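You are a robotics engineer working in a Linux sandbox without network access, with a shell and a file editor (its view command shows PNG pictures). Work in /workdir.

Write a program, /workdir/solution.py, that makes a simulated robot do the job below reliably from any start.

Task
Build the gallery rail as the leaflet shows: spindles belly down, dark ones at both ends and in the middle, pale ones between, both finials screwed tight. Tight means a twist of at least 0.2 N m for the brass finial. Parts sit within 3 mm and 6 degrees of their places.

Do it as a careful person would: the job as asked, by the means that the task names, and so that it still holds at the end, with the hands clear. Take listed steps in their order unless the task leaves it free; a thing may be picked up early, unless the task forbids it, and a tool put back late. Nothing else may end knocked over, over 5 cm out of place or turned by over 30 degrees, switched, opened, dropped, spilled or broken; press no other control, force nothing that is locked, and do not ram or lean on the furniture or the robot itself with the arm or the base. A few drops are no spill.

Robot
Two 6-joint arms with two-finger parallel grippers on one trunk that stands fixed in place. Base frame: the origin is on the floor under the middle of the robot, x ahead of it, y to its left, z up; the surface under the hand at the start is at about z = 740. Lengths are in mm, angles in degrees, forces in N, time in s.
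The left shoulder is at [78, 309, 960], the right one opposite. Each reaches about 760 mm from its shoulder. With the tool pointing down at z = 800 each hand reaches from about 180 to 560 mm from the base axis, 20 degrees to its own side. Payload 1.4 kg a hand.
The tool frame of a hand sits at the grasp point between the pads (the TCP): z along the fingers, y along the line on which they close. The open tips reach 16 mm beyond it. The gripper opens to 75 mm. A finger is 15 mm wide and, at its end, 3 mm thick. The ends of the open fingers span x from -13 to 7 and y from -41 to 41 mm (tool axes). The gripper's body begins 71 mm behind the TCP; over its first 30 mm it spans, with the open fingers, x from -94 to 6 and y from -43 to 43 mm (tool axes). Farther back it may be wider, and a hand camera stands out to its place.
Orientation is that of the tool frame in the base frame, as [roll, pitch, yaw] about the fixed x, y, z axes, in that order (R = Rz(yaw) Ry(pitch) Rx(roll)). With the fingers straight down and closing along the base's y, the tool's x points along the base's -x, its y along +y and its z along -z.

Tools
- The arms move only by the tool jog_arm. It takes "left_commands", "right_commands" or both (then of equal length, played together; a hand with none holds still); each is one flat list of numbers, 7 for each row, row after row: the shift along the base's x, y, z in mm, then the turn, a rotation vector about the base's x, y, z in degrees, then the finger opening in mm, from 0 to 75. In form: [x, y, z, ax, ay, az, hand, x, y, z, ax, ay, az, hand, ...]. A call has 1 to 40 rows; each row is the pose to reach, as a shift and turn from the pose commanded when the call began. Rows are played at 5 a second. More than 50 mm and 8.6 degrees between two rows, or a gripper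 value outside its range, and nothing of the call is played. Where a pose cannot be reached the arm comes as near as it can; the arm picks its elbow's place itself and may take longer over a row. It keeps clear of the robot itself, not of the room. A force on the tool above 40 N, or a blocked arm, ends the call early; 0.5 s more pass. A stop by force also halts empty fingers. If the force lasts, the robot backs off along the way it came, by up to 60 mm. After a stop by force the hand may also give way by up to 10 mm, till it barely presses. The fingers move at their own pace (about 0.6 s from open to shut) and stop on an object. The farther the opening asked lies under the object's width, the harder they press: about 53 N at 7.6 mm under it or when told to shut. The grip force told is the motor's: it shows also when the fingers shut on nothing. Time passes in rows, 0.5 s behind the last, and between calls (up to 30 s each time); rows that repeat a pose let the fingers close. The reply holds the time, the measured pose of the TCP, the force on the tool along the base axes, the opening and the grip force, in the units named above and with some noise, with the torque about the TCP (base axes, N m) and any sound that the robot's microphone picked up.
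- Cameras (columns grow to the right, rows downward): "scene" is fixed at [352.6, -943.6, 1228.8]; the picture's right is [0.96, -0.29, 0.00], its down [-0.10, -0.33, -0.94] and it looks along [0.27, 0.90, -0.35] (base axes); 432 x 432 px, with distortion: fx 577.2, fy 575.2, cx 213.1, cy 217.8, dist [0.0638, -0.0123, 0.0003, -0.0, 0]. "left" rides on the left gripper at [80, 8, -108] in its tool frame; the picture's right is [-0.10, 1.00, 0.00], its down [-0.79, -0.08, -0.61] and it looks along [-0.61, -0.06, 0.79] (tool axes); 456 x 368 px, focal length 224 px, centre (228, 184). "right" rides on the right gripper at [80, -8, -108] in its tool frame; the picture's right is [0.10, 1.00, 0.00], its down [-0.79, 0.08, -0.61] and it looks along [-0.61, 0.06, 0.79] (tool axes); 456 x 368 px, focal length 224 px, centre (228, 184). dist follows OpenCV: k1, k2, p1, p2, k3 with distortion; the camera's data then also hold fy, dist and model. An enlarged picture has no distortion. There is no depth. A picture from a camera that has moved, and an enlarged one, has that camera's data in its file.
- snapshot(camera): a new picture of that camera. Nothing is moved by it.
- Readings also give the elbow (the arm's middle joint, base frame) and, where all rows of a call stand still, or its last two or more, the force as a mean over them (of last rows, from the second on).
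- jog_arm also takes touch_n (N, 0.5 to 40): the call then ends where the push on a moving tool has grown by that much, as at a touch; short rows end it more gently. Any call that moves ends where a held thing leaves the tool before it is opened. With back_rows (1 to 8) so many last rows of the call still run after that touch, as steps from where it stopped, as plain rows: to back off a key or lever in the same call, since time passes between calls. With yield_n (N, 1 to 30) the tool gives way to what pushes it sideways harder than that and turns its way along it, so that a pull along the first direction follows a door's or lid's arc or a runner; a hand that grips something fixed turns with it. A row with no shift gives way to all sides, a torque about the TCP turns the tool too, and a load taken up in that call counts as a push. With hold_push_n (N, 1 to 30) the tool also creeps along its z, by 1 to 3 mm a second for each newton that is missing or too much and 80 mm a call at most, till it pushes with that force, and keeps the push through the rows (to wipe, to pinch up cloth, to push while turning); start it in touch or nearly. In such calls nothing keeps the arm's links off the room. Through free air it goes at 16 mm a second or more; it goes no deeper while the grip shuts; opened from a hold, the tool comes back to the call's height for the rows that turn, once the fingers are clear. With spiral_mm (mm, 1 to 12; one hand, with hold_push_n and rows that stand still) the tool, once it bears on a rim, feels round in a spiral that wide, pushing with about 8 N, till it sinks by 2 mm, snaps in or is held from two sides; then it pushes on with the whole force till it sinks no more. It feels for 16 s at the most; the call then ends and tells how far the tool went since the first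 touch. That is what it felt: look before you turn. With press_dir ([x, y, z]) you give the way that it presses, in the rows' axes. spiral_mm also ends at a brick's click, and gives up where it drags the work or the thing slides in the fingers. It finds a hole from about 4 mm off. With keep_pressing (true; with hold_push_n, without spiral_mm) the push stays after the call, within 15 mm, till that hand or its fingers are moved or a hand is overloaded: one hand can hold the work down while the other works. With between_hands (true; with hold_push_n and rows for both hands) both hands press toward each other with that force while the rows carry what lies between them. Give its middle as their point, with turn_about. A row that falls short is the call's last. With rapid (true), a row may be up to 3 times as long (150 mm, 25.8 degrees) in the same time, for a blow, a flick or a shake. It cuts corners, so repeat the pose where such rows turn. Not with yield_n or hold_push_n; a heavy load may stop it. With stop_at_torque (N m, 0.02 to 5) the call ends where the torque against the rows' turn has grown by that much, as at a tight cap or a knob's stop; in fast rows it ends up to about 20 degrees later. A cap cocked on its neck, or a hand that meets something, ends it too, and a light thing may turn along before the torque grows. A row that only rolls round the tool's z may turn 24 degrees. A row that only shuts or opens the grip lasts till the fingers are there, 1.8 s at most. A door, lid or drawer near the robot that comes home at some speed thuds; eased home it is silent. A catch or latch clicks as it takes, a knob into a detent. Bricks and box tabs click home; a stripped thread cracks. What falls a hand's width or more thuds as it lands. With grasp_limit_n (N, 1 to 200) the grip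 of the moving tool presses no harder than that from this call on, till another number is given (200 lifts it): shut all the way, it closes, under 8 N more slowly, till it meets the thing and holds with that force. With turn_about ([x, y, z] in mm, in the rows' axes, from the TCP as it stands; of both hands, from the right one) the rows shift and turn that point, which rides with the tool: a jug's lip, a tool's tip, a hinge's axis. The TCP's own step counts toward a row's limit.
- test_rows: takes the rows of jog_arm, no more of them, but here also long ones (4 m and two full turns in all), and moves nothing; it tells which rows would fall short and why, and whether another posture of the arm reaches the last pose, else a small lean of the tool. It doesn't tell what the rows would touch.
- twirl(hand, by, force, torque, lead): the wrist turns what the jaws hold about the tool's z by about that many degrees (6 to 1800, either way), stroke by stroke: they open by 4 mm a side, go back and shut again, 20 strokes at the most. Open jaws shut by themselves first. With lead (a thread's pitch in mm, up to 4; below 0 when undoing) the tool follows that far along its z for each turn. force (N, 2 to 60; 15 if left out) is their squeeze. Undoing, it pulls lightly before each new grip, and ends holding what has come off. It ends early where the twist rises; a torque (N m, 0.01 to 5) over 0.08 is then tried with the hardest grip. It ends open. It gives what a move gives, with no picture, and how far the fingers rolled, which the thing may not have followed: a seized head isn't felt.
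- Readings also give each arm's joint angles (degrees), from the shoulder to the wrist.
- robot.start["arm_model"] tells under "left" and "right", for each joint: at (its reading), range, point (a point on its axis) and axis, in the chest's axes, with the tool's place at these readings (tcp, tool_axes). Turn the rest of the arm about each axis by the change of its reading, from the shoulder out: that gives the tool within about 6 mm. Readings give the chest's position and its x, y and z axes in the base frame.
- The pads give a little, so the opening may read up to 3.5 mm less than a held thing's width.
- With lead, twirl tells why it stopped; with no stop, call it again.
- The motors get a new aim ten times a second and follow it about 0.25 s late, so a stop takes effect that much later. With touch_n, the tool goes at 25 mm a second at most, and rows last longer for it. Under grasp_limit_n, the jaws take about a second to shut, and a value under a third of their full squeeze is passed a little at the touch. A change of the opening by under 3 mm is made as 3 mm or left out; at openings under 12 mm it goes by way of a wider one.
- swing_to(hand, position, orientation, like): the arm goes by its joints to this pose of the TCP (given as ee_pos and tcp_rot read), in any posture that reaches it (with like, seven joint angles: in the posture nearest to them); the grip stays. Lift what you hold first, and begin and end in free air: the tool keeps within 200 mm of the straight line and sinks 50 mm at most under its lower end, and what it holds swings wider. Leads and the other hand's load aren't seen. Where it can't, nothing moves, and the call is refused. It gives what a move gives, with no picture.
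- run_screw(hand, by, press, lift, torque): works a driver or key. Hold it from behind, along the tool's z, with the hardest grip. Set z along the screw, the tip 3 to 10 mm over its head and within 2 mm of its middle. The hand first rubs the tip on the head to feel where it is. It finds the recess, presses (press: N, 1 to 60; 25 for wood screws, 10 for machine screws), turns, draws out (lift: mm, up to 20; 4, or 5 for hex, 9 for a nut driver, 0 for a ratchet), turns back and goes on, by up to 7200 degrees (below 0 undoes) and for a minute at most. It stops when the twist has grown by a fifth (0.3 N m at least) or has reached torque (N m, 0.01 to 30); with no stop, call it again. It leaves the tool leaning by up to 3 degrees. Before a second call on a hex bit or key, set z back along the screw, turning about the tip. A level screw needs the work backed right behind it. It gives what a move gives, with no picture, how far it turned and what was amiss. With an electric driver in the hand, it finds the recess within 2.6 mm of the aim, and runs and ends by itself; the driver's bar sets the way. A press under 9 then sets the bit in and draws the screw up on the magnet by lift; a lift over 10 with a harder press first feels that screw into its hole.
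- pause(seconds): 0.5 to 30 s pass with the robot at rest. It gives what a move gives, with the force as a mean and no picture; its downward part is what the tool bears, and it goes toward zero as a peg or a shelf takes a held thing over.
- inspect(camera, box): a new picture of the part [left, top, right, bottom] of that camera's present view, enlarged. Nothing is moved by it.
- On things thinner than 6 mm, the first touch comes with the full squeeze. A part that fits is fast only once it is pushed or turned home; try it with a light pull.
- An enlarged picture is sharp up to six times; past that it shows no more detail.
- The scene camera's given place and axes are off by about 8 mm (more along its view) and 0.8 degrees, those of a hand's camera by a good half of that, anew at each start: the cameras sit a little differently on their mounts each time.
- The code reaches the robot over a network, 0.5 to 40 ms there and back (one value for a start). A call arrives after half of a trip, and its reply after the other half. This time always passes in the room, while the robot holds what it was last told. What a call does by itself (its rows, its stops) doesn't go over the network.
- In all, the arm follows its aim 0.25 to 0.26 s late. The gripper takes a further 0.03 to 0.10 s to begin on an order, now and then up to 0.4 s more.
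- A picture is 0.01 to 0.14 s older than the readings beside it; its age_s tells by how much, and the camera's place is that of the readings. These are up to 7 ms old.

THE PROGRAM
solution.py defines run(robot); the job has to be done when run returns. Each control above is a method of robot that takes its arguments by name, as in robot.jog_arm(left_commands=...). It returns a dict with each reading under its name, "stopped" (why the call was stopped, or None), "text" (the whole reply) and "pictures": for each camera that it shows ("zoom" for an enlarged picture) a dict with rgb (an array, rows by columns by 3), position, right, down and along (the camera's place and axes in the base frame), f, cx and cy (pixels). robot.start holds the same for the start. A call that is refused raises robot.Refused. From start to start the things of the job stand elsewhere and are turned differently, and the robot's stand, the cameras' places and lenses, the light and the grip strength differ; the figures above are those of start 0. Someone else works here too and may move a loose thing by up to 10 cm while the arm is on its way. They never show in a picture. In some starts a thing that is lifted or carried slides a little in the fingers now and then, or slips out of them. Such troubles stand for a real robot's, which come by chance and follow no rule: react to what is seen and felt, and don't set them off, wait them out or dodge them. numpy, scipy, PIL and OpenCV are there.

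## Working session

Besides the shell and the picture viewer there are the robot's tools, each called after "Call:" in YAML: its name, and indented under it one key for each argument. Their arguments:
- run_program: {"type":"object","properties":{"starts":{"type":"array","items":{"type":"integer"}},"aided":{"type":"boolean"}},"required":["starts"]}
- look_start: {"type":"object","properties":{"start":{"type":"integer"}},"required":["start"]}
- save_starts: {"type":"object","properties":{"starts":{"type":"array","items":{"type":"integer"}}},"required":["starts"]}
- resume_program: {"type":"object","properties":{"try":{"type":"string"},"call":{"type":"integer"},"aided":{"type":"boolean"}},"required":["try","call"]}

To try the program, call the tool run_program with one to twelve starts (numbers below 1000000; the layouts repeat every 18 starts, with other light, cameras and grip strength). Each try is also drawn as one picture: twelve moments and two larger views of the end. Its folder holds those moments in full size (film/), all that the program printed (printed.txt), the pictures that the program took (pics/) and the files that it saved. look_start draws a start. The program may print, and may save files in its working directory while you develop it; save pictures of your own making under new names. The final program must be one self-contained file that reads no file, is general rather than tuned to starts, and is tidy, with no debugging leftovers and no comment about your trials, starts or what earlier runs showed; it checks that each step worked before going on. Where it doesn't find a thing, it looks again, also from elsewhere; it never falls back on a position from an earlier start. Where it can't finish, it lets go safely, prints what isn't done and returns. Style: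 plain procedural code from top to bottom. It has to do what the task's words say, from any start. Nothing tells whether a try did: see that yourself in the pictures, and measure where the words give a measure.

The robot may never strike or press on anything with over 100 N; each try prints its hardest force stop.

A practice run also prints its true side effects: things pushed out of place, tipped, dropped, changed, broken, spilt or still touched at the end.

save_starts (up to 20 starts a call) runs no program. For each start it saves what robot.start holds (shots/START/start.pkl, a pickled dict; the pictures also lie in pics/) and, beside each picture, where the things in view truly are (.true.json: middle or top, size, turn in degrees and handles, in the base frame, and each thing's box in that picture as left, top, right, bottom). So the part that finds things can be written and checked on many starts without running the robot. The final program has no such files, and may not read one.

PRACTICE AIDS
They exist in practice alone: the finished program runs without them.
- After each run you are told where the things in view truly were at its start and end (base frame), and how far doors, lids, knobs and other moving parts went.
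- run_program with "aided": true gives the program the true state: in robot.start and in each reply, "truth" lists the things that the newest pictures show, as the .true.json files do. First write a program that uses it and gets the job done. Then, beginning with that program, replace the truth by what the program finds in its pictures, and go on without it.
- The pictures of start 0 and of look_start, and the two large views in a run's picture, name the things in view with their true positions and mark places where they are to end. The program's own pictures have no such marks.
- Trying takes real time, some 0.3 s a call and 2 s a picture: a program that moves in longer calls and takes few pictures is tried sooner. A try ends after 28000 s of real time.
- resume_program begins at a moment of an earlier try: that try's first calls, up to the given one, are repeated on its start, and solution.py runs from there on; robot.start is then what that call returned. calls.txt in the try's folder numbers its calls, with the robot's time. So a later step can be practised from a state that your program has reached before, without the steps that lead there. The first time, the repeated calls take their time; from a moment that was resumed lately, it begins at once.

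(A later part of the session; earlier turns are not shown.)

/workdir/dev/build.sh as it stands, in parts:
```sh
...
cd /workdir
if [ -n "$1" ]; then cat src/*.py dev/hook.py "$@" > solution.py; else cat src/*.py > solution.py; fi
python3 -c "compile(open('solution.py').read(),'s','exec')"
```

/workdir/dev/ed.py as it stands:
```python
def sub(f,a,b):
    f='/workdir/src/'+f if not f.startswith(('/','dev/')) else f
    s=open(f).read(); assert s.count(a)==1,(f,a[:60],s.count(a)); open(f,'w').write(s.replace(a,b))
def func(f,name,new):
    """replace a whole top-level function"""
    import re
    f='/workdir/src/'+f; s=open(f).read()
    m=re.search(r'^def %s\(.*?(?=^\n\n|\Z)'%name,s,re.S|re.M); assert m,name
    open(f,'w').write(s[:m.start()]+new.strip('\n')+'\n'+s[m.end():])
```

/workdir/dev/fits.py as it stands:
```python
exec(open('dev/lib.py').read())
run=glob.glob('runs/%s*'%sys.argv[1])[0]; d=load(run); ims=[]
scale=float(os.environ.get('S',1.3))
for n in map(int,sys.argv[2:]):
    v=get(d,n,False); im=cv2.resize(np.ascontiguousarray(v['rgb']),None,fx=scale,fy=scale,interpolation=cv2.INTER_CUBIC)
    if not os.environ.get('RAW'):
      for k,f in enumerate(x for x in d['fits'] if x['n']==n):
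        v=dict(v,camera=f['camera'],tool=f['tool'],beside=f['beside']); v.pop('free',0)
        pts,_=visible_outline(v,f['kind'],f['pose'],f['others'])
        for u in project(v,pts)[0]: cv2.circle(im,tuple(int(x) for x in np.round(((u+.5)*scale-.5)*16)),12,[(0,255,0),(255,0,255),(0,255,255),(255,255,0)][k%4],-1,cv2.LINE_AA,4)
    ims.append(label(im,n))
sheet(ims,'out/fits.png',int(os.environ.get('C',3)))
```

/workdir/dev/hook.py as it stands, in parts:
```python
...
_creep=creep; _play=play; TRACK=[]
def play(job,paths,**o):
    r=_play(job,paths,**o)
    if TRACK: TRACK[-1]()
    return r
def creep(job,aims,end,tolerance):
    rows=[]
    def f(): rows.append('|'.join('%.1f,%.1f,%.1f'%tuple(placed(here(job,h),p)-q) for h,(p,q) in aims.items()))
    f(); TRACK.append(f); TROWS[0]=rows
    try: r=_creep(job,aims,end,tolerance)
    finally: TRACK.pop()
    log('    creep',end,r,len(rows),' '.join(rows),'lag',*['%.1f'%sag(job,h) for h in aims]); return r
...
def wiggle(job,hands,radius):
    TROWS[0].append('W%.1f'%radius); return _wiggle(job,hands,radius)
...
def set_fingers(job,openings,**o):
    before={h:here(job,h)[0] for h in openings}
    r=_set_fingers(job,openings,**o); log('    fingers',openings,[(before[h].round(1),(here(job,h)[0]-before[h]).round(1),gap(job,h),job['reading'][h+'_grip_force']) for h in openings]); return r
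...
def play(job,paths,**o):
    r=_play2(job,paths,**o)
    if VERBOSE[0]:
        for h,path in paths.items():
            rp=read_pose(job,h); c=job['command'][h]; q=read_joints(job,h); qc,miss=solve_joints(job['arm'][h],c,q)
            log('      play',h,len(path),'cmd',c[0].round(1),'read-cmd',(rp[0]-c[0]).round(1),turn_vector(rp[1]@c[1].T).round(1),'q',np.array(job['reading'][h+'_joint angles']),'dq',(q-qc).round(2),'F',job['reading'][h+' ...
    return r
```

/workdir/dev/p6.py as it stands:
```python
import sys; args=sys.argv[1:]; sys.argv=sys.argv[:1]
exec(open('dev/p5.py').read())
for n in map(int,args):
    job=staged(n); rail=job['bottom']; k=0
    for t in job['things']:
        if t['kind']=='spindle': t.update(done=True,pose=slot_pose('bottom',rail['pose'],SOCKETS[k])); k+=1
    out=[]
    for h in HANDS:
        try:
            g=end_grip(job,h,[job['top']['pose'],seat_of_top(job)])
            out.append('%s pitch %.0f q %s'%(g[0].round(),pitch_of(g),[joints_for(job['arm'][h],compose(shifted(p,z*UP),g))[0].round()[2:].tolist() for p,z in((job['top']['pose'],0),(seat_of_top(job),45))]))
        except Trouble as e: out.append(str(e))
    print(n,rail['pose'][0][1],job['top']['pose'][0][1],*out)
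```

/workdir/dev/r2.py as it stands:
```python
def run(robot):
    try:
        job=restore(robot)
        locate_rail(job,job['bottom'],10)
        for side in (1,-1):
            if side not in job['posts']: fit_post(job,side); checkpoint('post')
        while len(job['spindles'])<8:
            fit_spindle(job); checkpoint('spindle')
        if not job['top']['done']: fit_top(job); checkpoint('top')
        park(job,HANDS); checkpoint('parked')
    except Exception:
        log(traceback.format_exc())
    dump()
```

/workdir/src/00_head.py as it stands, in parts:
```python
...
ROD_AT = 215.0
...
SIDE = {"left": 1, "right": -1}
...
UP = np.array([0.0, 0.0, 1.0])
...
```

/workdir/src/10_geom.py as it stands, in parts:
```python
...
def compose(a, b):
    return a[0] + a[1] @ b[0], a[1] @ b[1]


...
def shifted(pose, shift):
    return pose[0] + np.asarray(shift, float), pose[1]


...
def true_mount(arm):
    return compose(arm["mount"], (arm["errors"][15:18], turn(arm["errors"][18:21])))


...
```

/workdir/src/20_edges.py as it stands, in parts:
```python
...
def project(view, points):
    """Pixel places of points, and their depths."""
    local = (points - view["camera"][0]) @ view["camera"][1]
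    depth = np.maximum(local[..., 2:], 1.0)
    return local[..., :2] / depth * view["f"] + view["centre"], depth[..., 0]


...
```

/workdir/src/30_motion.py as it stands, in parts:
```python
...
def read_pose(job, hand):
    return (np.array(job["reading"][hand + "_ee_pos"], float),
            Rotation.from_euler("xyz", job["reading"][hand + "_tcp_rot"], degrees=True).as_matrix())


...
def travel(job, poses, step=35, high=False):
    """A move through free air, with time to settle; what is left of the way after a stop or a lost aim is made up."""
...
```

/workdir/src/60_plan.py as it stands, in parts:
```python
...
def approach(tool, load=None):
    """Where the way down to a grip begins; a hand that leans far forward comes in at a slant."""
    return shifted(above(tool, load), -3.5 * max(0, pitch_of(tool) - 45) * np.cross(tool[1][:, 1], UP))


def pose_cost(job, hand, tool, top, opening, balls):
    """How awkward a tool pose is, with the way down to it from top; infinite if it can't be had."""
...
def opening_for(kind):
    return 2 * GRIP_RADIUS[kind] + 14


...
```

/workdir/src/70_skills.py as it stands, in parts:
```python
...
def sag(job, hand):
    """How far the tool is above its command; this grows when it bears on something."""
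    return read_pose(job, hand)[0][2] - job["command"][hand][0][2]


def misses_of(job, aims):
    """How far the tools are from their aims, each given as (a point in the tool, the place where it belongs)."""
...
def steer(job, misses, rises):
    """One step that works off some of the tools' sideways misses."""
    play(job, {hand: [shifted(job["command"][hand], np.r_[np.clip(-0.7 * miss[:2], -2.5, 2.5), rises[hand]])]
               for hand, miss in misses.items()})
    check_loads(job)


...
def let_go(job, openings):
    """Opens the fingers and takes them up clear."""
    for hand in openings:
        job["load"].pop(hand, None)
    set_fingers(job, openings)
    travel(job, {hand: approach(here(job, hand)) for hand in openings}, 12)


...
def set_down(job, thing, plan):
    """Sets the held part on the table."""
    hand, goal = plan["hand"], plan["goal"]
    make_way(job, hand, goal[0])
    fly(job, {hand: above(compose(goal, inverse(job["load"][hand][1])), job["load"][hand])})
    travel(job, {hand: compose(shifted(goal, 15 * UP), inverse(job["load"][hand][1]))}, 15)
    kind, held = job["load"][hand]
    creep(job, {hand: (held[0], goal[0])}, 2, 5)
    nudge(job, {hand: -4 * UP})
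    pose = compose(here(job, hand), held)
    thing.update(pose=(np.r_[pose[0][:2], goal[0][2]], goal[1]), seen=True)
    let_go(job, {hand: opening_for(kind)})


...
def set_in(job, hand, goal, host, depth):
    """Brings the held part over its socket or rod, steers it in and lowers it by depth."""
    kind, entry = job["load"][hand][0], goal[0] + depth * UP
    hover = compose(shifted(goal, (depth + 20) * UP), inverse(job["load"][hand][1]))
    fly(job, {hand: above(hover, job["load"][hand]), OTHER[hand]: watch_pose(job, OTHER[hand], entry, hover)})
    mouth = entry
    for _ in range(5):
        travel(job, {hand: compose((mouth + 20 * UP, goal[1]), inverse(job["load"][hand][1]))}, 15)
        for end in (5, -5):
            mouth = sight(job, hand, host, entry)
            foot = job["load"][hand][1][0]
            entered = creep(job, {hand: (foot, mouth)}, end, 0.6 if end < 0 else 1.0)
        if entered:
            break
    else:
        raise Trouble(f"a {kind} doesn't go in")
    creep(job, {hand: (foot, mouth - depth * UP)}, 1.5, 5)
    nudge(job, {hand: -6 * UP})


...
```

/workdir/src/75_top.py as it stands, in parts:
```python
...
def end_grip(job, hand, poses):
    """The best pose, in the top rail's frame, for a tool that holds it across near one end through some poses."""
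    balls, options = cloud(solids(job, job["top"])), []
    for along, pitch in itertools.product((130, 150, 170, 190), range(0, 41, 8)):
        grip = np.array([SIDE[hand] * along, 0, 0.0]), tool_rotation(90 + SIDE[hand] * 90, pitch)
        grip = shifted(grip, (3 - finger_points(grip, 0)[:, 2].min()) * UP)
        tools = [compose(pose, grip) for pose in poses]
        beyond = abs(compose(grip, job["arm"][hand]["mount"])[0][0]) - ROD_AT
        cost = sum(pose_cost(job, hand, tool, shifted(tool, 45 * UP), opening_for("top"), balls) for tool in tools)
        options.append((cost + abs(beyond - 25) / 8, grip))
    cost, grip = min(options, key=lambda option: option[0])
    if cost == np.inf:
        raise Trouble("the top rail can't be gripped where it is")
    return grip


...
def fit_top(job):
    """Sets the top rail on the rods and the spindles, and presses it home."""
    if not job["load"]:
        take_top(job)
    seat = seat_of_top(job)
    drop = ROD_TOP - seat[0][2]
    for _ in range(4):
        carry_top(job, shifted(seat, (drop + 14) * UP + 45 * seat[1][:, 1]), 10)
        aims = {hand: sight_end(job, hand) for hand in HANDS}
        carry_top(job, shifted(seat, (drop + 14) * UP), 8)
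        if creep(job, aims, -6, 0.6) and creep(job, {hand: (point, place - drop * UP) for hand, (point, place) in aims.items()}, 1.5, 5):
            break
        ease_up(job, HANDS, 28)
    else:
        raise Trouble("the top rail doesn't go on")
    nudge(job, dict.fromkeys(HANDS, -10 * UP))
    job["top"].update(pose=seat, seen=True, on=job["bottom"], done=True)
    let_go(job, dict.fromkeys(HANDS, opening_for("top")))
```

View /workdir/runs/027_start7/film.png

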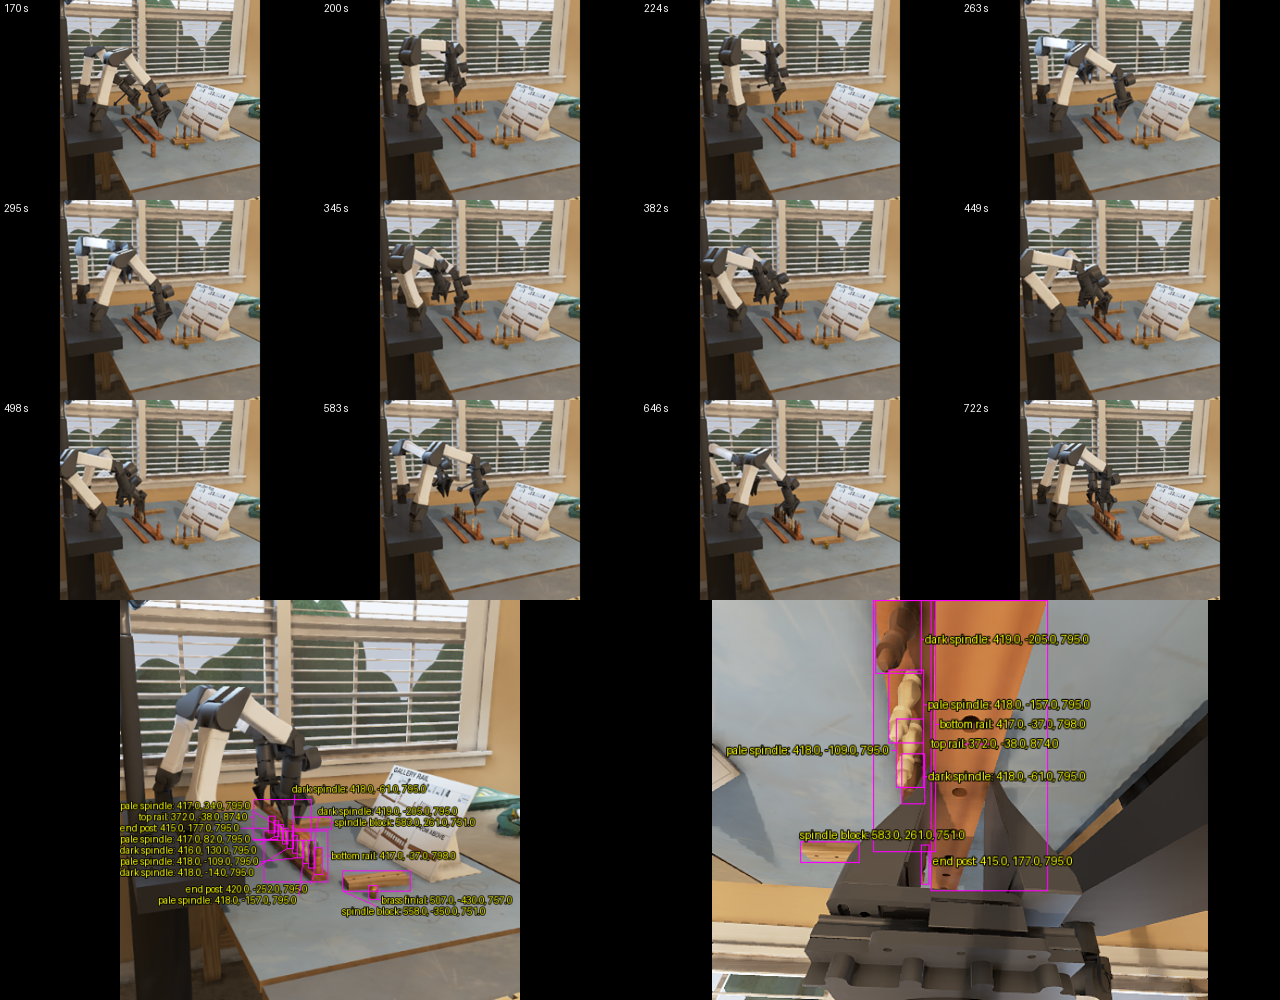

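```bash
cd /workdir && grep -E "creep -5|creep 1.5|ease_up" runs/027_start7/out.txt | cut -c1-330; tail -32 runs/027_start7/out.txt | cut -c1-330
```

```text
[  187 c169 v4]     ease_up -1.3,-0.0,-0.0 -1.2,-0.2,3.3
[  207 c193 v8]     creep -5 True 12 0.6,0.6,4.6 0.4,1.2,2.5 -0.1,0.9,2.6 -0.2,-0.3,2.8 0.2,-0.4,2.8 -0.3,-0.2,1.3 -0.1,-0.3,-0.1 0.1,-0.4,-1.4 0.0,-0.6,-2.5 -0.2,-0.5,-3.4 0.2,-0.6,-4.1 0.5,-0.4,-5.6 lag 3.0
[  219 c209 v8]     creep 1.5 True 17 0.5,-0.4,89.4 -0.2,-0.1,82.3 0.1,0.1,74.5 0.2,0.1,68.6 0.4,0.1,60.4 -0.5,0.4,53.5 0.4,0.3,46.8 0.2,0.5,40.2 0.1,-0.2,32.2 0.5,-0.3,25.0 -0.2,-0.0,18.3 0.3,-0.1,11.4 -0.2,0.1,7.1 0.3,-0.0,5.7 -0.1,0.1,4.2 -0.2,0.2,2.0 -0.1,0.1,1.0 lag 2.4
[  238 c224 v10]     ease_up -0.9,0.5,0.8 -0.9,0.5,4.0
[  261 c252 v14]     creep -5 True 12 -0.2,0.4,5.0 -0.0,0.7,3.4 0.1,0.5,3.4 0.3,0.4,3.1 -0.4,0.1,1.2 -0.3,0.3,0.7 -0.4,0.2,-0.9 0.3,0.3,-1.0 0.3,0.3,-1.0 -0.3,-0.4,-3.4 -0.3,-0.4,-4.3 -0.0,-0.6,-6.1 lag 2.0
[  296 c282 v14]     creep 1.5 False 36 -0.0,-0.6,88.9 0.1,-0.3,81.7 0.1,-0.3,75.4 0.5,0.0,67.6 0.2,-0.3,61.0 0.1,-0.1,53.9 -0.0,-0.1,47.0 0.2,0.8,39.8 -0.2,0.8,32.6 -0.0,0.4,26.3 0.0,0.4,19.3 -0.0,0.4,11.9 0.8,-0.1,7.4 0.6,-0.3,5.9 0.6,-0.0,4.3 0.8,-0.3,4.3 0.6,-0.3,3.9 0.6,-0.3,4.0 0.7,0.3,4.3 0.6,0.0,4.0 0.6,-0.2,3.7 W1.5 1.1
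[  317 c300 v16]     ease_up -0.3,0.3,0.3 -0.3,-0.1,3.2 0.7,0.0,6.8 0.2,0.0,8.6 -1.0,0.1,12.3
[  346 c335 v20]     creep -5 True 21 -0.3,0.8,4.9 0.8,0.4,3.2 0.6,0.2,2.9 -1.1,1.1,1.9 -1.7,0.0,1.2 -0.8,-0.4,1.2 0.0,-0.8,0.9 0.0,-0.8,1.0 0.2,-0.4,1.1 0.2,-0.3,0.9 1.1,-0.7,0.9 -0.6,0.4,-0.4 -0.5,0.4,-0.5 -0.5,0.4,-0.5 -0.2,0.3,-1.2 -0.2,0.3,-1.2 -0.2,0.3,-2.3 0.0,0.2,-2.8 0.1,0.2,-4.7 0.2,0.2,-4.9 0.1,-0.1,-7.0 lag 2.3
[  350 c340 v20]     creep 1.5 True 6 0.1,-0.1,5.0 0.1,0.2,4.3 0.2,0.1,3.6 0.4,0.0,2.8 0.1,0.2,1.7 0.4,0.0,0.5 lag 3.7
[  371 c360 v22]     ease_up -0.4,-0.0,0.6 -0.2,-0.1,2.9 -0.2,-0.2,4.2 -0.5,0.1,6.3 -1.0,0.1,10.3 -1.3,-0.2,13.1
[  400 c394 v26]     creep -5 True 21 -0.6,1.1,3.8 -2.0,0.6,1.9 -1.6,0.1,1.6 -0.6,-0.5,1.7 -0.4,-0.6,1.9 0.1,-0.5,2.0 0.0,0.4,0.5 0.6,0.0,0.4 0.8,-0.1,0.5 0.8,-0.1,0.5 0.7,-0.0,0.0 0.7,-0.0,0.0 -0.6,0.0,-1.2 -0.6,0.0,-1.3 -0.5,-0.0,-1.3 -0.1,-0.3,-1.6 0.0,-0.1,-2.0 -0.1,-0.0,-2.0 -0.2,-0.1,-2.3 -0.5,-0.1,-4.3 -0.4,-0.2,-7.0 lag 
[  402 c397 v26]     creep 1.5 True 4 -0.4,-0.2,5.0 -0.4,-0.2,3.8 0.1,-0.2,2.3 0.1,0.0,0.2 lag 2.0
[  424 c418 v28]     ease_up -0.1,0.0,0.2 -0.5,-0.0,0.7 -0.4,-0.2,2.7 -0.8,-0.3,5.3 -1.2,-0.2,10.7 -1.1,-0.2,13.7
[  454 c454 v32]     creep -5 True 23 0.5,0.3,3.3 0.8,0.6,2.8 1.2,0.1,3.2 0.2,-1.5,3.2 0.1,-1.4,3.1 0.2,-1.6,2.9 -1.3,-0.2,0.9 -1.0,0.2,0.9 -0.9,0.2,0.8 -0.9,0.2,0.9 0.7,-0.8,2.2 0.7,-0.9,2.3 0.6,-0.2,2.0 0.5,-0.1,1.9 0.2,0.3,1.0 0.5,-0.0,0.5 0.0,0.4,0.1 -0.1,0.5,-0.5 0.5,0.0,-1.6 0.5,0.0,-1.8 0.6,0.3,-2.9 0.3,0.6,-3.6 -0.6,-0.1
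[  458 c459 v32]     creep 1.5 True 6 -0.6,-0.1,5.3 0.4,-0.1,5.3 -0.2,-0.3,4.1 -0.4,-0.4,3.3 -0.2,-0.1,1.8 0.5,0.7,0.3 lag 3.9
[  481 c480 v34]     ease_up -0.0,-0.0,0.2 -0.2,-0.1,0.2 -1.5,0.3,0.9 -1.6,0.3,4.6 -1.1,0.6,8.2 0.8,0.4,13.4
[  503 c504 v38]     creep -5 True 10 0.1,-0.6,4.1 -0.5,-0.2,2.3 -0.5,-0.3,1.3 -0.1,-0.5,-0.6 -0.1,-0.6,-1.1 -0.6,-0.2,-2.1 -0.0,-0.1,-2.2 0.4,-0.3,-2.6 0.4,0.5,-2.8 0.0,0.1,-5.6 lag -0.3
[  506 c507 v38]     creep 1.5 True 4 0.0,0.1,6.4 -0.2,0.2,3.7 -0.4,-0.2,2.2 0.1,-0.1,0.7 lag -1.9
[  527 c527 v40]     ease_up -0.5,-0.0,0.4 -0.3,-0.0,1.8 -0.4,0.2,4.6 -0.4,0.2,8.7 -0.8,0.3,12.7
[  554 c560 v44]     creep -5 True 20 -0.9,-0.4,2.5 -1.0,-0.4,2.6 -1.3,-0.5,2.0 1.2,-0.2,2.4 1.4,-0.2,2.5 1.2,-0.2,2.4 -1.3,-0.5,0.5 -1.5,-0.6,0.3 0.1,0.1,1.2 -0.1,0.0,0.1 -0.1,0.0,0.2 0.6,0.3,0.2 0.7,0.3,0.1 -0.9,-0.3,-1.7 -0.9,-0.2,-1.9 -1.0,-0.3,-1.8 -0.6,-0.1,-2.1 -0.3,-0.0,-2.5 -0.1,0.1,-3.4 -0.1,0.1,-5.2 lag 0.6
[  557 c564 v44]     creep 1.5 True 5 -0.1,0.1,6.8 -0.0,0.1,6.4 -0.2,0.1,4.6 -0.3,0.1,3.3 -0.1,0.2,1.1 lag 1.0
[  577 c582 v46]     ease_up 0.8,-0.1,1.7 -0.3,0.1,2.1 0.1,0.0,5.3 -0.4,0.1,7.1 -0.7,-0.7,11.5 -0.6,0.4,15.6
[  599 c607 v50]     creep -5 True 12 -0.2,0.4,4.4 -0.1,0.4,3.0 0.1,0.5,1.4 -0.5,-0.5,-0.1 -0.6,-0.5,-0.3 -0.6,-0.1,-1.4 -0.4,-0.1,-1.2 -0.3,-0.1,-2.0 0.2,-0.1,-2.5 0.2,-0.1,-3.3 0.1,-0.1,-4.9 0.2,-0.1,-6.1 lag 1.7
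[  602 c611 v50]     creep 1.5 True 5 0.2,-0.1,5.9 0.2,-0.1,4.6 0.2,-0.1,3.5 0.4,0.1,2.1 0.0,0.0,0.6 lag 1.4
[  622 c630 v52]     ease_up -0.3,-0.0,0.5 -0.1,0.8,2.0 -0.1,1.1,4.1 0.1,0.3,7.8 -0.6,0.3,10.4 -1.3,0.3,15.0
[  646 c658 v56]     creep -5 True 17 0.2,-0.0,4.2 0.3,0.6,3.9 0.1,0.4,3.7 0.3,0.6,3.5 -0.1,0.3,2.9 0.1,-0.4,2.4 -0.1,-0.9,1.0 0.0,-0.8,0.7 -0.3,-0.4,0.7 -0.9,-0.7,-0.8 -0.9,-0.5,-1.7 -0.9,-0.5,-1.6 0.1,0.1,-2.1 0.1,0.2,-2.1 0.0,0.6,-2.5 0.2,0.2,-2.6 -0.2,-0.1,-5.7 lag 2.0
[  649 c662 v56]     creep 1.5 True 5 -0.2,-0.1,6.3 -0.1,-0.0,5.6 0.2,0.1,3.8 -0.1,-0.0,3.2 0.0,0.0,1.4 lag 2.4
[  670 c680 v58]     ease_up 0.1,-0.1,1.4 0.3,-0.4,4.2 -0.1,-0.2,4.8 -0.3,-0.7,6.6 -0.6,-1.1,10.7 -0.7,-0.8,13.6
[  695 c708 v62]     creep -5 True 14 -0.4,0.3,5.8 -0.4,0.3,2.7 -0.8,0.0,1.6 -1.2,-0.2,1.3 -1.2,-0.2,1.4 -1.2,-0.2,1.4 -0.5,-0.4,-0.4 0.1,0.3,0.3 -0.1,0.1,-0.3 -0.2,0.1,-0.2 -0.1,0.0,-0.5 -0.3,0.2,-0.7 -0.4,0.7,-2.1 -0.2,0.8,-5.9 lag 1.6
[  698 c712 v62]     creep 1.5 True 5 -0.2,0.8,6.1 0.0,0.5,4.4 -0.1,0.4,3.9 0.2,0.4,2.1 0.0,0.2,1.4 lag 2.0
[  665 c674 v58]     fingers {'right': 0} [(array([ 637.3, -361.7,  828.6]), array([0.5, 0.5, 0.2]), 12.5, 55.1)]
[  670 c680 v58]     ease_up 0.1,-0.1,1.4 0.3,-0.4,4.2 -0.1,-0.2,4.8 -0.3,-0.7,6.6 -0.6,-1.1,10.7 -0.7,-0.8,13.6
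[  679 c686 v60]     fit sight bottom v58 share 0.58 n 96 moved [ 0.53 -0.26  0.24] turn [0.   0.   0.17]
[  679 c686 v60]     fit sight bottom v59 share 0.82 n 112 moved [ 0.19  0.19 -1.  ] turn [ 0.    0.   -0.21]
[  679 c686 v60]     fit fit_load spindle v58 share 0.78 n 278 moved [ 0.39 -0.63 -0.59] turn [-0.81 -0.19  0.  ]
[  685 c693 v60]     creep 5 True 8 1.0,-0.7,21.6 -0.2,-0.1,15.1 -0.0,-0.0,9.3 1.0,-0.3,8.7 0.7,-0.1,8.4 0.3,-0.1,6.8 0.2,-0.1,6.1 0.1,-0.3,5.0 lag 2.6
[  685 c695 v62]     fit sight bottom v60 share 0.63 n 100 moved [ 0.5  -1.34 -0.31] turn [0.  0.  0.3]
[  685 c695 v62]     fit sight bottom v61 share 0.81 n 92 moved [ 1.19  0.48 -0.92] turn [ 0.    0.   -0.33]
[  685 c695 v62]     fit fit_load spindle v60 share 0.75 n 267 moved [-0.5  -0.51  0.31] turn [-0.19 -0.12  0.  ]
[  695 c708 v62]     creep -5 True 14 -0.4,0.3,5.8 -0.4,0.3,2.7 -0.8,0.0,1.6 -1.2,-0.2,1.3 -1.2,-0.2,1.4 -1.2,-0.2,1.4 -0.5,-0.4,-0.4 0.1,0.3,0.3 -0.1,0.1,-0.3 -0.2,0.1,-0.2 -0.1,0.0,-0.5 -0.3,0.2,-0.7 -0.4,0.7,-2.1 -0.2,0.8,-5.9 lag 1.6
[  698 c712 v62]     creep 1.5 True 5 -0.2,0.8,6.1 0.0,0.5,4.4 -0.1,0.4,3.9 0.2,0.4,2.1 0.0,0.2,1.4 lag 2.0
[  700 c714 v62]     fingers {'right': 28.0} [(array([435.1, -64.1, 828.2]), array([-0. , -0.8, -6.9]), 27.6, 0.1)]
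[  702 c715 v62] CHECKPOINT spindle 715
[  706 c717 v63]     fit look_at_rail top v62 share 1.00 n 174 moved [4.93 1.15 0.  ] turn [0.   0.   0.11]
[  706 c718 v64]     fit look_at_rail top v63 share 0.90 n 154 moved [6.01 3.33 0.  ] turn [0.   0.   0.15]
[  708 c720 v65]     fit look_at_rail top v64 share 0.98 n 228 moved [ 0.55 -1.1   0.  ] turn [0.   0.   0.09]
[  708 c721 v66]     fit look_at_rail top v65 share 0.93 n 208 moved [0.8  1.36 0.  ] turn [0.   0.   0.04]
[  715 c730 v66]     creep 1 True 10 -1.1,-0.7,21.8|0.2,-2.0,23.7 0.4,-0.9,14.5|1.2,-0.8,16.7 -1.1,0.0,8.8|0.7,-0.8,10.2 -0.7,0.1,4.7|0.4,-0.7,5.4 -0.5,-0.0,3.4|0.6,-0.1,4.0 -0.2,1.2,0.6|-0.6,0.2,3.1 -0.0,1.0,0.9|-1.3,-0.2,1.2 0.6,0.0,0.8|-1.4,-0.4,0.7 0.6,0.0,1.0|0.1,0.4,0.3 0.6,0.1,0.4|0.1,0.6,0.4 lag -0.5 0.5
[  716 c731 v66]     fingers {'left': 0, 'right': 0} [(array([346.1,  72.3, 760. ]), array([ 0. , -0.4,  0.1]), 31.4, 55.1), (array([ 346.9, -184.7,  760. ]), array([ 0.5,  0.2, -0.1]), 31.4, 54.7)]
[  722 c734 v67]     fit sight_end top v66 share 0.94 n 83 moved [ 1.31 -0.22 -0.03] turn [-0.14 -0.   -0.34]
[  722 c734 v67]     fit sight_end stem v66 share 0.00 n 0 moved [0. 0. 0.] turn [0. 0. 0.]
[  722 c734 v67] Traceback (most recent call last):
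  File "solution.py", line 1892, in run
    if not job['top']['done']: fit_top(job); checkpoint('top')
                               ~~~~~~~^^^^^
  File "solution.py", line 1758, in fit_top
    aims = {hand: sight_end(job, hand) for hand in HANDS}
                  ~~~~~~~~~^^^^^^^^^^^
  File "solution.py", line 1746, in sight_end
    raise Trouble("the bottom rail isn't where it was")
<run_path>.Trouble: the bottom rail isn't where it was
```

```bash
cd /workdir && python3 dev/fits.py 027 64 65 66; sed -n '/\[  296/p' runs/027_start7/out.txt | cut -c200-900; grep -A3 "\[  296" runs/027_start7/out.txt | tail -3 | cut -c1-200; grep -E "v1[0-4]\]" runs/027_start7/out.txt | grep fit | cut -c1-200
```

```text
.4,11.9 0.8,-0.1,7.4 0.6,-0.3,5.9 0.6,-0.0,4.3 0.8,-0.3,4.3 0.6,-0.3,3.9 0.6,-0.3,4.0 0.7,0.3,4.3 0.6,0.0,4.0 0.6,-0.2,3.7 W1.5 1.1,-0.2,3.9 1.1,-0.2,3.9 W2.0 1.2,-0.3,4.0 1.2,-0.1,3.8 W2.5 1.5,-0.2,3.9 1.5,-0.2,3.9 W3.0 1.5,-0.5,3.8 1.5,-0.5,3.8 W4.0 1.8,-0.5,3.9 1.8,-0.5,4.1 lag 11.9
[  298 c284 v14]     fingers {'right': 38.0} [(array([ 433.7, -257.2,  817.6]), array([-6.9, -0.6, -9.2]), 38.2, 0.0)]
[  300 c285 v14] CHECKPOINT post 285
[  300 c285 v14] > take ('left', 'spindle', 'red', '[537.5 250.8 827. ] yaw 0 pitch 15', '->', '[432.4 126.4 825. ] yaw -30 pitch 15', np.float64(1.4))
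[  232 c216 v10]     fit fit_resting post v9 share 0.84 n 211 moved [ 0.99 -0.46  0.  ] turn [0. 0. 0.]
[  245 c229 v12]     fit sight rod v10 share 0.62 n 82 moved [-0.04  0.65  0.01] turn [0. 0. 0.]
[  245 c229 v12]     fit sight rod v11 share 0.86 n 56 moved [-0.67 -0.5   0.44] turn [0. 0. 0.]
[  245 c229 v12]     fit fit_load post v10 share 0.75 n 213 moved [-1.82  0.03  0.69] turn [0.48 0.46 0.  ]
[  253 c241 v14]     fit sight rod v12 share 0.51 n 47 moved [-0.01 -0.33 -0.03] turn [0. 0. 0.]
[  253 c241 v14]     fit sight rod v13 share 0.80 n 45 moved [-0.31 -0.12  0.01] turn [0. 0. 0.]
[  253 c241 v14]     fit fit_load post v12 share 0.65 n 187 moved [-0.31  0.07  0.45] turn [ 0.11 -0.23 -0.  ]
```

View /workdir/out/fits.png

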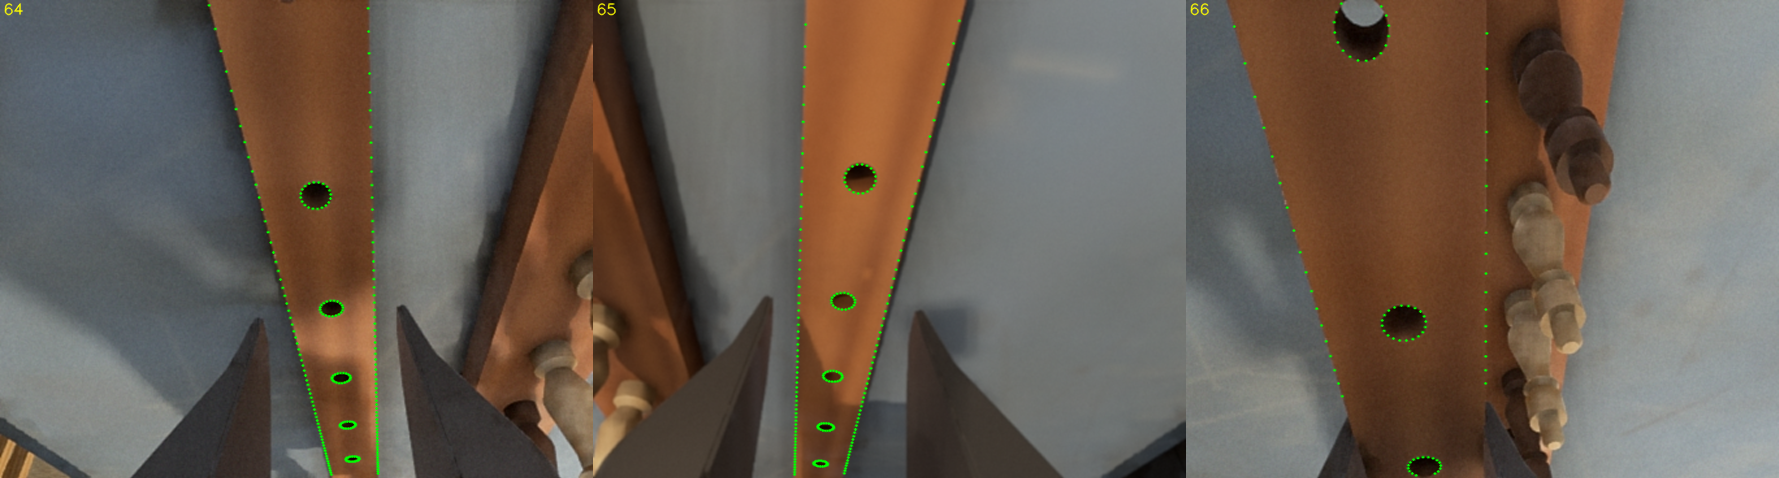

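```bash
cd /workdir && python3 - <<'E'
exec(open('/workdir/dev/ed.py').read())
f='75_top.py'
sub(f,'''        beyond = abs(compose(grip, job["arm"][hand]["mount"])[0][0]) - ROD_AT
        cost = sum(pose_cost(job, hand, tool, shifted(tool, 45 * UP), opening_for("top"), balls) for tool in tools)
        options.append((cost + abs(beyond - 25) / 8, grip))
''','''        view = dict(job["arm"][hand], camera=compose(grip, true_mount(job["arm"][hand])))
        row = project(view, np.array([SIDE[hand] * (ROD_AT + 14), 0, -45]))[0][1]
        cost = sum(pose_cost(job, hand, tool, shifted(tool, 45 * UP), opening_for("top"), balls) for tool in tools)
        options.append((cost + max(0, 16 - row) + row / 30, grip))
''')
sub(f,'(130, 150, 170, 190), range(0, 41, 8)','range(150, 200, 10), range(0, 41, 5)')
sub(f,'for hand, (point, place) in aims.items()}, 1.5, 5):','for hand, (point, place) in aims.items()}, 1.5, 5, 3.5):')
f='70_skills.py'
func(f,'creep','''
def creep(job, aims, end, tolerance, slack=0):
    """Lowers the tools step by step, steering them over their aims, till they are end mm above them.

    The joints stick and lag, so each step goes by the readings. What comes to rest more than slack mm early
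    has caught on an edge, and is wiggled. Tells whether the tools got there.
    """
    radii = [1.5, 2, 2.5, 3, 4]
    for _ in range(50):
        misses = misses_of(job, aims)
        aligned = all(np.linalg.norm(miss[:2]) < tolerance or miss[2] < -2 for miss in misses.values())
        resting = {hand: sag(job, hand) > 9 for hand in aims}
        short = [hand for hand, miss in misses.items() if miss[2] > end + slack * resting[hand]]
        if aligned and not short:
            return True
        if any(resting[hand] for hand in short):
            if not radii:
                return False
            wiggle(job, aims, radii.pop(0))
            misses = misses_of(job, aims)
        heights = {hand: miss[2] - max(end, 0) for hand, miss in misses.items()}
        steer(job, misses, {hand: -np.clip(0.6 * height - 1.2, 1.2, 7) * (hand in short and (aligned or height > 4) and sag(job, hand) < 11)
                            for hand, height in heights.items()})
    return False
''')
sub(f,'''    set_fingers(job, openings)
    travel(job, {hand: approach(here''','''    play(job, {hand: [read_pose(job, hand)] for hand in openings})
    set_fingers(job, openings)
    travel(job, {hand: approach(here''')
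sub(f,'(foot, mouth - depth * UP)}, 1.5, 5)','(foot, mouth - depth * UP)}, 1.5, 5, 3.5)')
sub(f,'(held[0], goal[0])}, 2, 5)','(held[0], goal[0])}, 1.5, 5, 3.5)')
s=open('dev/hook.py').read().replace('creep(job,aims,end,tolerance)','creep(job,aims,end,tolerance,slack=0)',1).replace('_creep(job,aims,end,tolerance)','_creep(job,aims,end,tolerance,slack)')
open('dev/hook.py','w').write(s)
E
python3 dev/p6.py 0 4 7 10; dev/build.sh dev/r2.py; head -3 runs/027_start7/calls.txt | cut -c1-200; tail -22 runs/027_start7/calls.txt | cut -c1-100
```

```text
0 0.0 2.0 [170.   0.  20.] pitch 15 q [[127.0, 20.0, 76.0, -65.0], [88.0, 59.0, 76.0, -70.0]] [-170.    0.   20.] pitch 15 q [[127.0, 20.0, 76.0, -64.0], [88.0, 59.0, 76.0, -70.0]]
4 -110.0 -76.0 [170.   0.  20.] pitch 15 q [[117.0, 22.0, 78.0, -53.0], [71.0, 62.0, 77.0, -57.0]] [-170.    0.   20.] pitch 15 q [[132.0, 22.0, 75.0, -79.0], [93.0, 62.0, 75.0, -87.0]]
7 -40.0 -55.0 [170.   0.  20.] pitch 15 q [[120.0, 21.0, 77.0, -56.0], [83.0, 59.0, 76.0, -65.0]] [-170.    0.   20.] pitch 15 q [[131.0, 21.0, 75.0, -75.0], [91.0, 60.0, 75.0, -76.0]]
10 90.0 97.0 [170.   0.  20.] pitch 15 q [[132.0, 23.0, 75.0, -83.0], [93.0, 61.0, 75.0, -84.0]] [-170.    0.   20.] pitch 15 q [[114.0, 23.0, 78.0, -50.0], [75.0, 61.0, 77.0, -59.0]]
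1 1.4 s jog_arm
2 1.4 s inspect
3 1.5 s inspect
713 698.5 s jog_arm
714 699.7 s jog_arm
715 701.8 s jog_arm
716 705.7 s jog_arm
717 705.7 s inspect
718 705.8 s inspect
719 708.2 s jog_arm
720 708.3 s inspect
721 708.4 s inspect
722 709.2 s jog_arm
723 709.9 s jog_arm
724 710.7 s jog_arm
725 711.4 s jog_arm
726 712.2 s jog_arm
727 712.9 s jog_arm
728 713.7 s jog_arm
729 714.4 s jog_arm
730 715.1 s jog_arm
731 716.3 s jog_arm
732 719.6 s jog_arm
733 721.6 s jog_arm
734 721.6 s inspect
```

Call:
resume_program:
  try: "027_start7"
  call: 715

```text
start 7: the program ran to its end; ended at 920 s after 214 calls; force stops 0; side effects: gallery cap is still touched; picture: runs/028_start7/film.png
truly, at the start (base frame, mm): bottom rail middle [599.0, -46.0, 798.0], turned -96.0 degrees; top rail middle [435.0, -55.0, 747.0], turned -89.0 degrees; end post middle [505.0, 189.0, 775.0], turned -50.0 degrees; end post middle [365.0, -156.0, 775.0], turned 176.0 degrees; dark spindle middle [522.0, 255.0, 797.0], turned -85.0 degrees; pale spindle middle [566.0, 259.0, 797.0], turned -85.0 degrees; pale spindle middle [581.0, -352.0, 797.0], turned -96.0 degrees; dark spindle middle [538.0, -347.0, 797.0], turned -96.0 degrees; dark spindle middle [609.0, 263.0, 797.0], turned -85.0 degrees; pale spindle middle [494.0, -343.0, 797.0], turned -96.0 degrees; pale spindle middle [653.0, 267.0, 797.0], turned -85.0 degrees; dark spindle middle [625.0, -357.0, 797.0], turned -96.0 degrees; brass finial middle [499.0, 374.0, 757.0], turned -56.0 degrees; brass finial middle [507.0, -430.0, 757.0], turned -89.0 degrees; spindle block middle [588.0, 261.0, 751.0], turned -85.0 degrees; spindle block middle [560.0, -350.0, 751.0], turned -96.0 degrees
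truly, at the end (base frame, mm): bottom rail middle [418.0, -37.0, 798.0], turned -90.0 degrees; top rail middle [418.0, -36.0, 888.0], turned -90.0 degrees; end post middle [416.0, 178.0, 795.0], turned -48.0 degrees; end post middle [419.0, -251.0, 795.0], turned 158.0 degrees; dark spindle middle [417.0, 131.0, 795.0], turned -114.0 degrees; pale spindle middle [417.0, 83.0, 795.0], turned -114.0 degrees; pale spindle middle [418.0, -108.0, 795.0], turned -66.0 degrees; dark spindle middle [419.0, -204.0, 795.0], turned -81.0 degrees; dark spindle middle [418.0, -13.0, 795.0], turned -128.0 degrees; pale spindle middle [373.0, -161.0, 759.0], turned -82.0 degrees; pale spindle middle [434.0, 34.0, 807.0], turned -112.0 degrees; dark spindle middle [418.0, -61.0, 795.0], turned -69.0 degrees; brass finial middle [499.0, 374.0, 757.0], turned -56.0 degrees; brass finial middle [507.0, -430.0, 757.0], turned -89.0 degrees; spindle block middle [557.0, -350.0, 751.0], turned -96.0 degrees; spindle block middle [583.0, 262.0, 751.0], turned -84.0 degrees
```

```bash
cd /workdir && cut -c1-700 runs/028_start7/out.txt | head -22; python3 dev/fits.py 028 4 5
```

```text
[  702 c715 v0] restored /workdir/runs/027_start7/ck_715.pkl
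[  702 c716 v1]     fit look_at_rail bottom v0 share 0.83 n 110 moved [-0.05  0.09  0.  ] turn [ 0.    0.   -0.32]
[  702 c717 v2]     fit look_at_rail bottom v1 share 0.77 n 53 moved [-1.39 -2.97  0.  ] turn [0.   0.   0.04]
[  706 c719 v3]     fit look_at_rail top v2 share 0.96 n 183 moved [5.02 1.36 0.  ] turn [0.   0.   0.13]
[  706 c720 v4]     fit look_at_rail top v3 share 0.94 n 167 moved [6.04 3.69 0.  ] turn [0.   0.   0.13]
[  709 c722 v5]     fit look_at_rail top v4 share 0.98 n 252 moved [ 0.32 -0.97  0.  ] turn [0.   0.   0.13]
[  709 c723 v6]     fit look_at_rail top v5 share 0.86 n 219 moved [0.65 0.96 0.  ] turn [0.   0.   0.08]
[  715 c731 v6]     creep 1 True 9 0.3,-1.5,21.7|1.2,-1.9,23.6 -0.5,-0.8,14.6|0.0,-2.1,16.5 -0.8,-0.3,7.9|1.1,-0.8,10.5 -1.0,-0.0,4.3|0.1,0.3,5.7 -0.7,-0.5,3.2|0.3,0.8,3.5 -0.4,1.6,1.9|-0.3,0.6,1.8 0.6,0.8,0.5|-0.4,0.6,1.9 0.5,0.9,0.6|-0.4,0.5,1.5 0.5,0.9,0.6|-0.1,0.3,0.2 lag -2.0 1.8
[  717 c732 v6]     fingers {'left': 0, 'right': 0} [(array([345.9, 113.5, 760.2]), array([-0.2, -0.1, -0.1]), 31.4, 55.2), (array([ 346.5, -225.1,  759.7]), array([-0. , -0. , -0.1]), 31.4, 54.5)]
[  722 c735 v7]     fit sight_end top v6 share 0.97 n 91 moved [ 1.13 -1.47 -1.06] turn [-0.21 -0.   -0.06]
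[  722 c735 v7]     fit sight_end stem v6 share 0.79 n 181 moved [0.12 0.23 0.  ] turn [0. 0. 0.]
[  722 c736 v8]     fit sight_end top v7 share 0.96 n 92 moved [-0.08  0.28  0.53] turn [-0.48 -0.   -0.06]
[  722 c736 v8]     fit sight_end stem v7 share 0.77 n 187 moved [0.8  2.74 0.  ] turn [0. 0. 0.]
[  758 c766 v8]     creep -6 False 35 -1.9,-1.0,12.6|-0.1,-2.9,14.8 -0.1,-0.4,7.7|-1.8,-2.3,9.2 0.0,0.3,4.8|-0.0,-1.6,5.7 -0.0,0.7,3.9|-0.4,-1.1,4.9 0.5,1.9,3.3|1.0,-0.2,2.8 0.4,2.2,3.2|0.7,-0.3,2.8 0.3,2.2,3.0|0.7,0.0,1.4 0.1,2.0,2.1|-0.3,-1.0,0.2 -0.4,1.1,2.1|-0.3,-1.0,0.0 0.3,0.6,0.6|0.3,-1.4,-0.7 0.2,0.7,0.1|0.1,-1.5,-1.3 0.3,0.7,-0.1|0.1,-1.5,-1.2 0.2,0.7,0.1|-0.3,-0.6,-1.4 0.5,0.7,0.4|0.6,-1.7,-2.3 0.4,0.7,0.4|0.6,-1.7,-2.2 0.3,0.6,0.4|0.4,-1.4,-2.4 0.4,0.6,0.3|0.5,-1.2,-2.6 0.5,0.7,0.1|0.4,-1.1,-2.8 0.3,0.8,0.4|0.4,-1.0,-3.2 0.5,0.5,0.3|0.4,-1.0,-3.8 W1.5 1.4,0.5,0.6|0.3,-0.7,-4.6 1.2,0.3,0.2|0.4,-0.7,-4.6 W2.0 1.5,0.7,0.9|0.4,-0.7,-5.4 1.4,0.7,0.5|0.4,-0.7,-5.2 W2.5 2.1,0.2,0.9|0.2,-
[  767 c778 v8]     ease_up -0.0,0.2,-0.1|-0.2,0.0,0.4 -1.4,-0.2,0.2|-0.9,-0.2,1.8 -2.1,-0.4,0.8|-1.0,-0.1,4.8 -1.7,-0.6,3.4|-1.0,-0.2,7.3 -2.3,-0.2,6.7|-1.5,0.4,11.0 -1.9,0.8,10.2|-1.2,0.7,14.6 -1.7,0.4,13.8|-1.3,0.8,17.7 -0.6,0.4,16.6|-0.8,1.1,20.6 -0.3,0.4,20.1|-0.7,0.9,23.7 0.3,0.3,24.1|0.1,0.8,27.9 0.2,0.1,27.1|0.8,0.5,31.1 0.6,-0.1,29.9|1.1,0.3,34.4
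[  769 c780 v9]     fit sight_end top v8 share 0.82 n 77 moved [0.33 0.43 0.32] turn [ 1.33 -0.02  0.28]
[  769 c780 v9]     fit sight_end stem v8 share 0.74 n 168 moved [-0.69  0.26  0.  ] turn [0. 0. 0.]
[  769 c781 v10]     fit sight_end top v9 share 1.00 n 96 moved [-0.13  0.61  0.2 ] turn [ 0.76 -0.01  0.33]
[  769 c781 v10]     fit sight_end stem v9 share 0.74 n 180 moved [1.36 2.89 0.  ] turn [0. 0. 0.]
[  810 c818 v10]     creep -6 False 42 0.9,-1.3,13.0|-5.5,-3.3,13.0 1.9,-0.7,8.1|-2.7,-2.7,8.3 0.4,0.8,2.9|-0.9,-2.2,3.7 0.1,0.7,2.6|0.3,-2.0,3.5 0.1,0.7,2.4|0.2,-1.7,3.6 0.3,1.1,1.8|0.4,-2.0,3.2 0.2,1.1,1.6|0.3,-1.8,3.4 -0.3,0.8,-0.1|0.0,-1.4,2.9 -0.2,0.8,-0.7|0.0,-1.2,2.6 -0.1,0.8,-1.4|0.0,-1.3,2.6 0.4,1.1,-1.2|0.1,-0.7,2.1 0.3,1.1,-1.5|0.3,-0.7,2.1 0.5,1.1,-1.4|1.1,-0.6,1.9 0.4,1.2,-1.6|1.0,-0.7,1.5 0.5,1.2,-1.5|1.0,-0.7,1.4 0.8,1.2,-1.6|0.6,-0.7,0.9 0.7,1.3,-1.4|0.6,-0.7,0.9 0.9,1.3,-1.4|-0.1,-0.8,0.7 0.9,1.3,-1.4|-0.1,-0.8,0.7 0.1,0.6,-1.3|0.3,-0.5,0.8 0.5,0.6,-1.3|0.2,-0.6,0.3 -0.2,0.7,-1.4|0.2,-0.4,0.4 -0.1,0.9,-1.5|0.1,-0.6,-0.7 0.2,0.7,-1.3|0.2,-0.5,-1.1 0.6,0.6,-1.3|0.1,-0.3,-1.2 0
[  819 c830 v10]     ease_up -0.1,-0.1,-0.4|-0.1,-0.3,0.5 -1.1,-0.3,-0.3|-1.2,-0.4,1.5 -2.2,1.2,0.3|-1.5,0.5,3.2 -1.9,0.9,2.8|-1.1,0.5,6.5 -1.6,0.5,5.6|-1.2,-0.0,9.8 -2.5,0.6,8.4|-1.0,-0.4,12.4 -1.7,0.3,12.2|-1.2,-0.3,16.3 -1.7,0.5,15.4|-0.8,-0.4,19.8 -1.2,0.3,19.1|-0.4,-0.1,23.5 -0.3,0.7,22.8|-0.3,-0.1,27.2 0.1,0.6,26.9|-0.5,-0.1,30.9 0.9,0.9,30.8|0.3,-0.1,34.9
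[  822 c832 v11]     fit sight_end top v10 share 0.88 n 83 moved [0.63 0.54 0.15] turn [ 1.44 -0.02  0.12]
```

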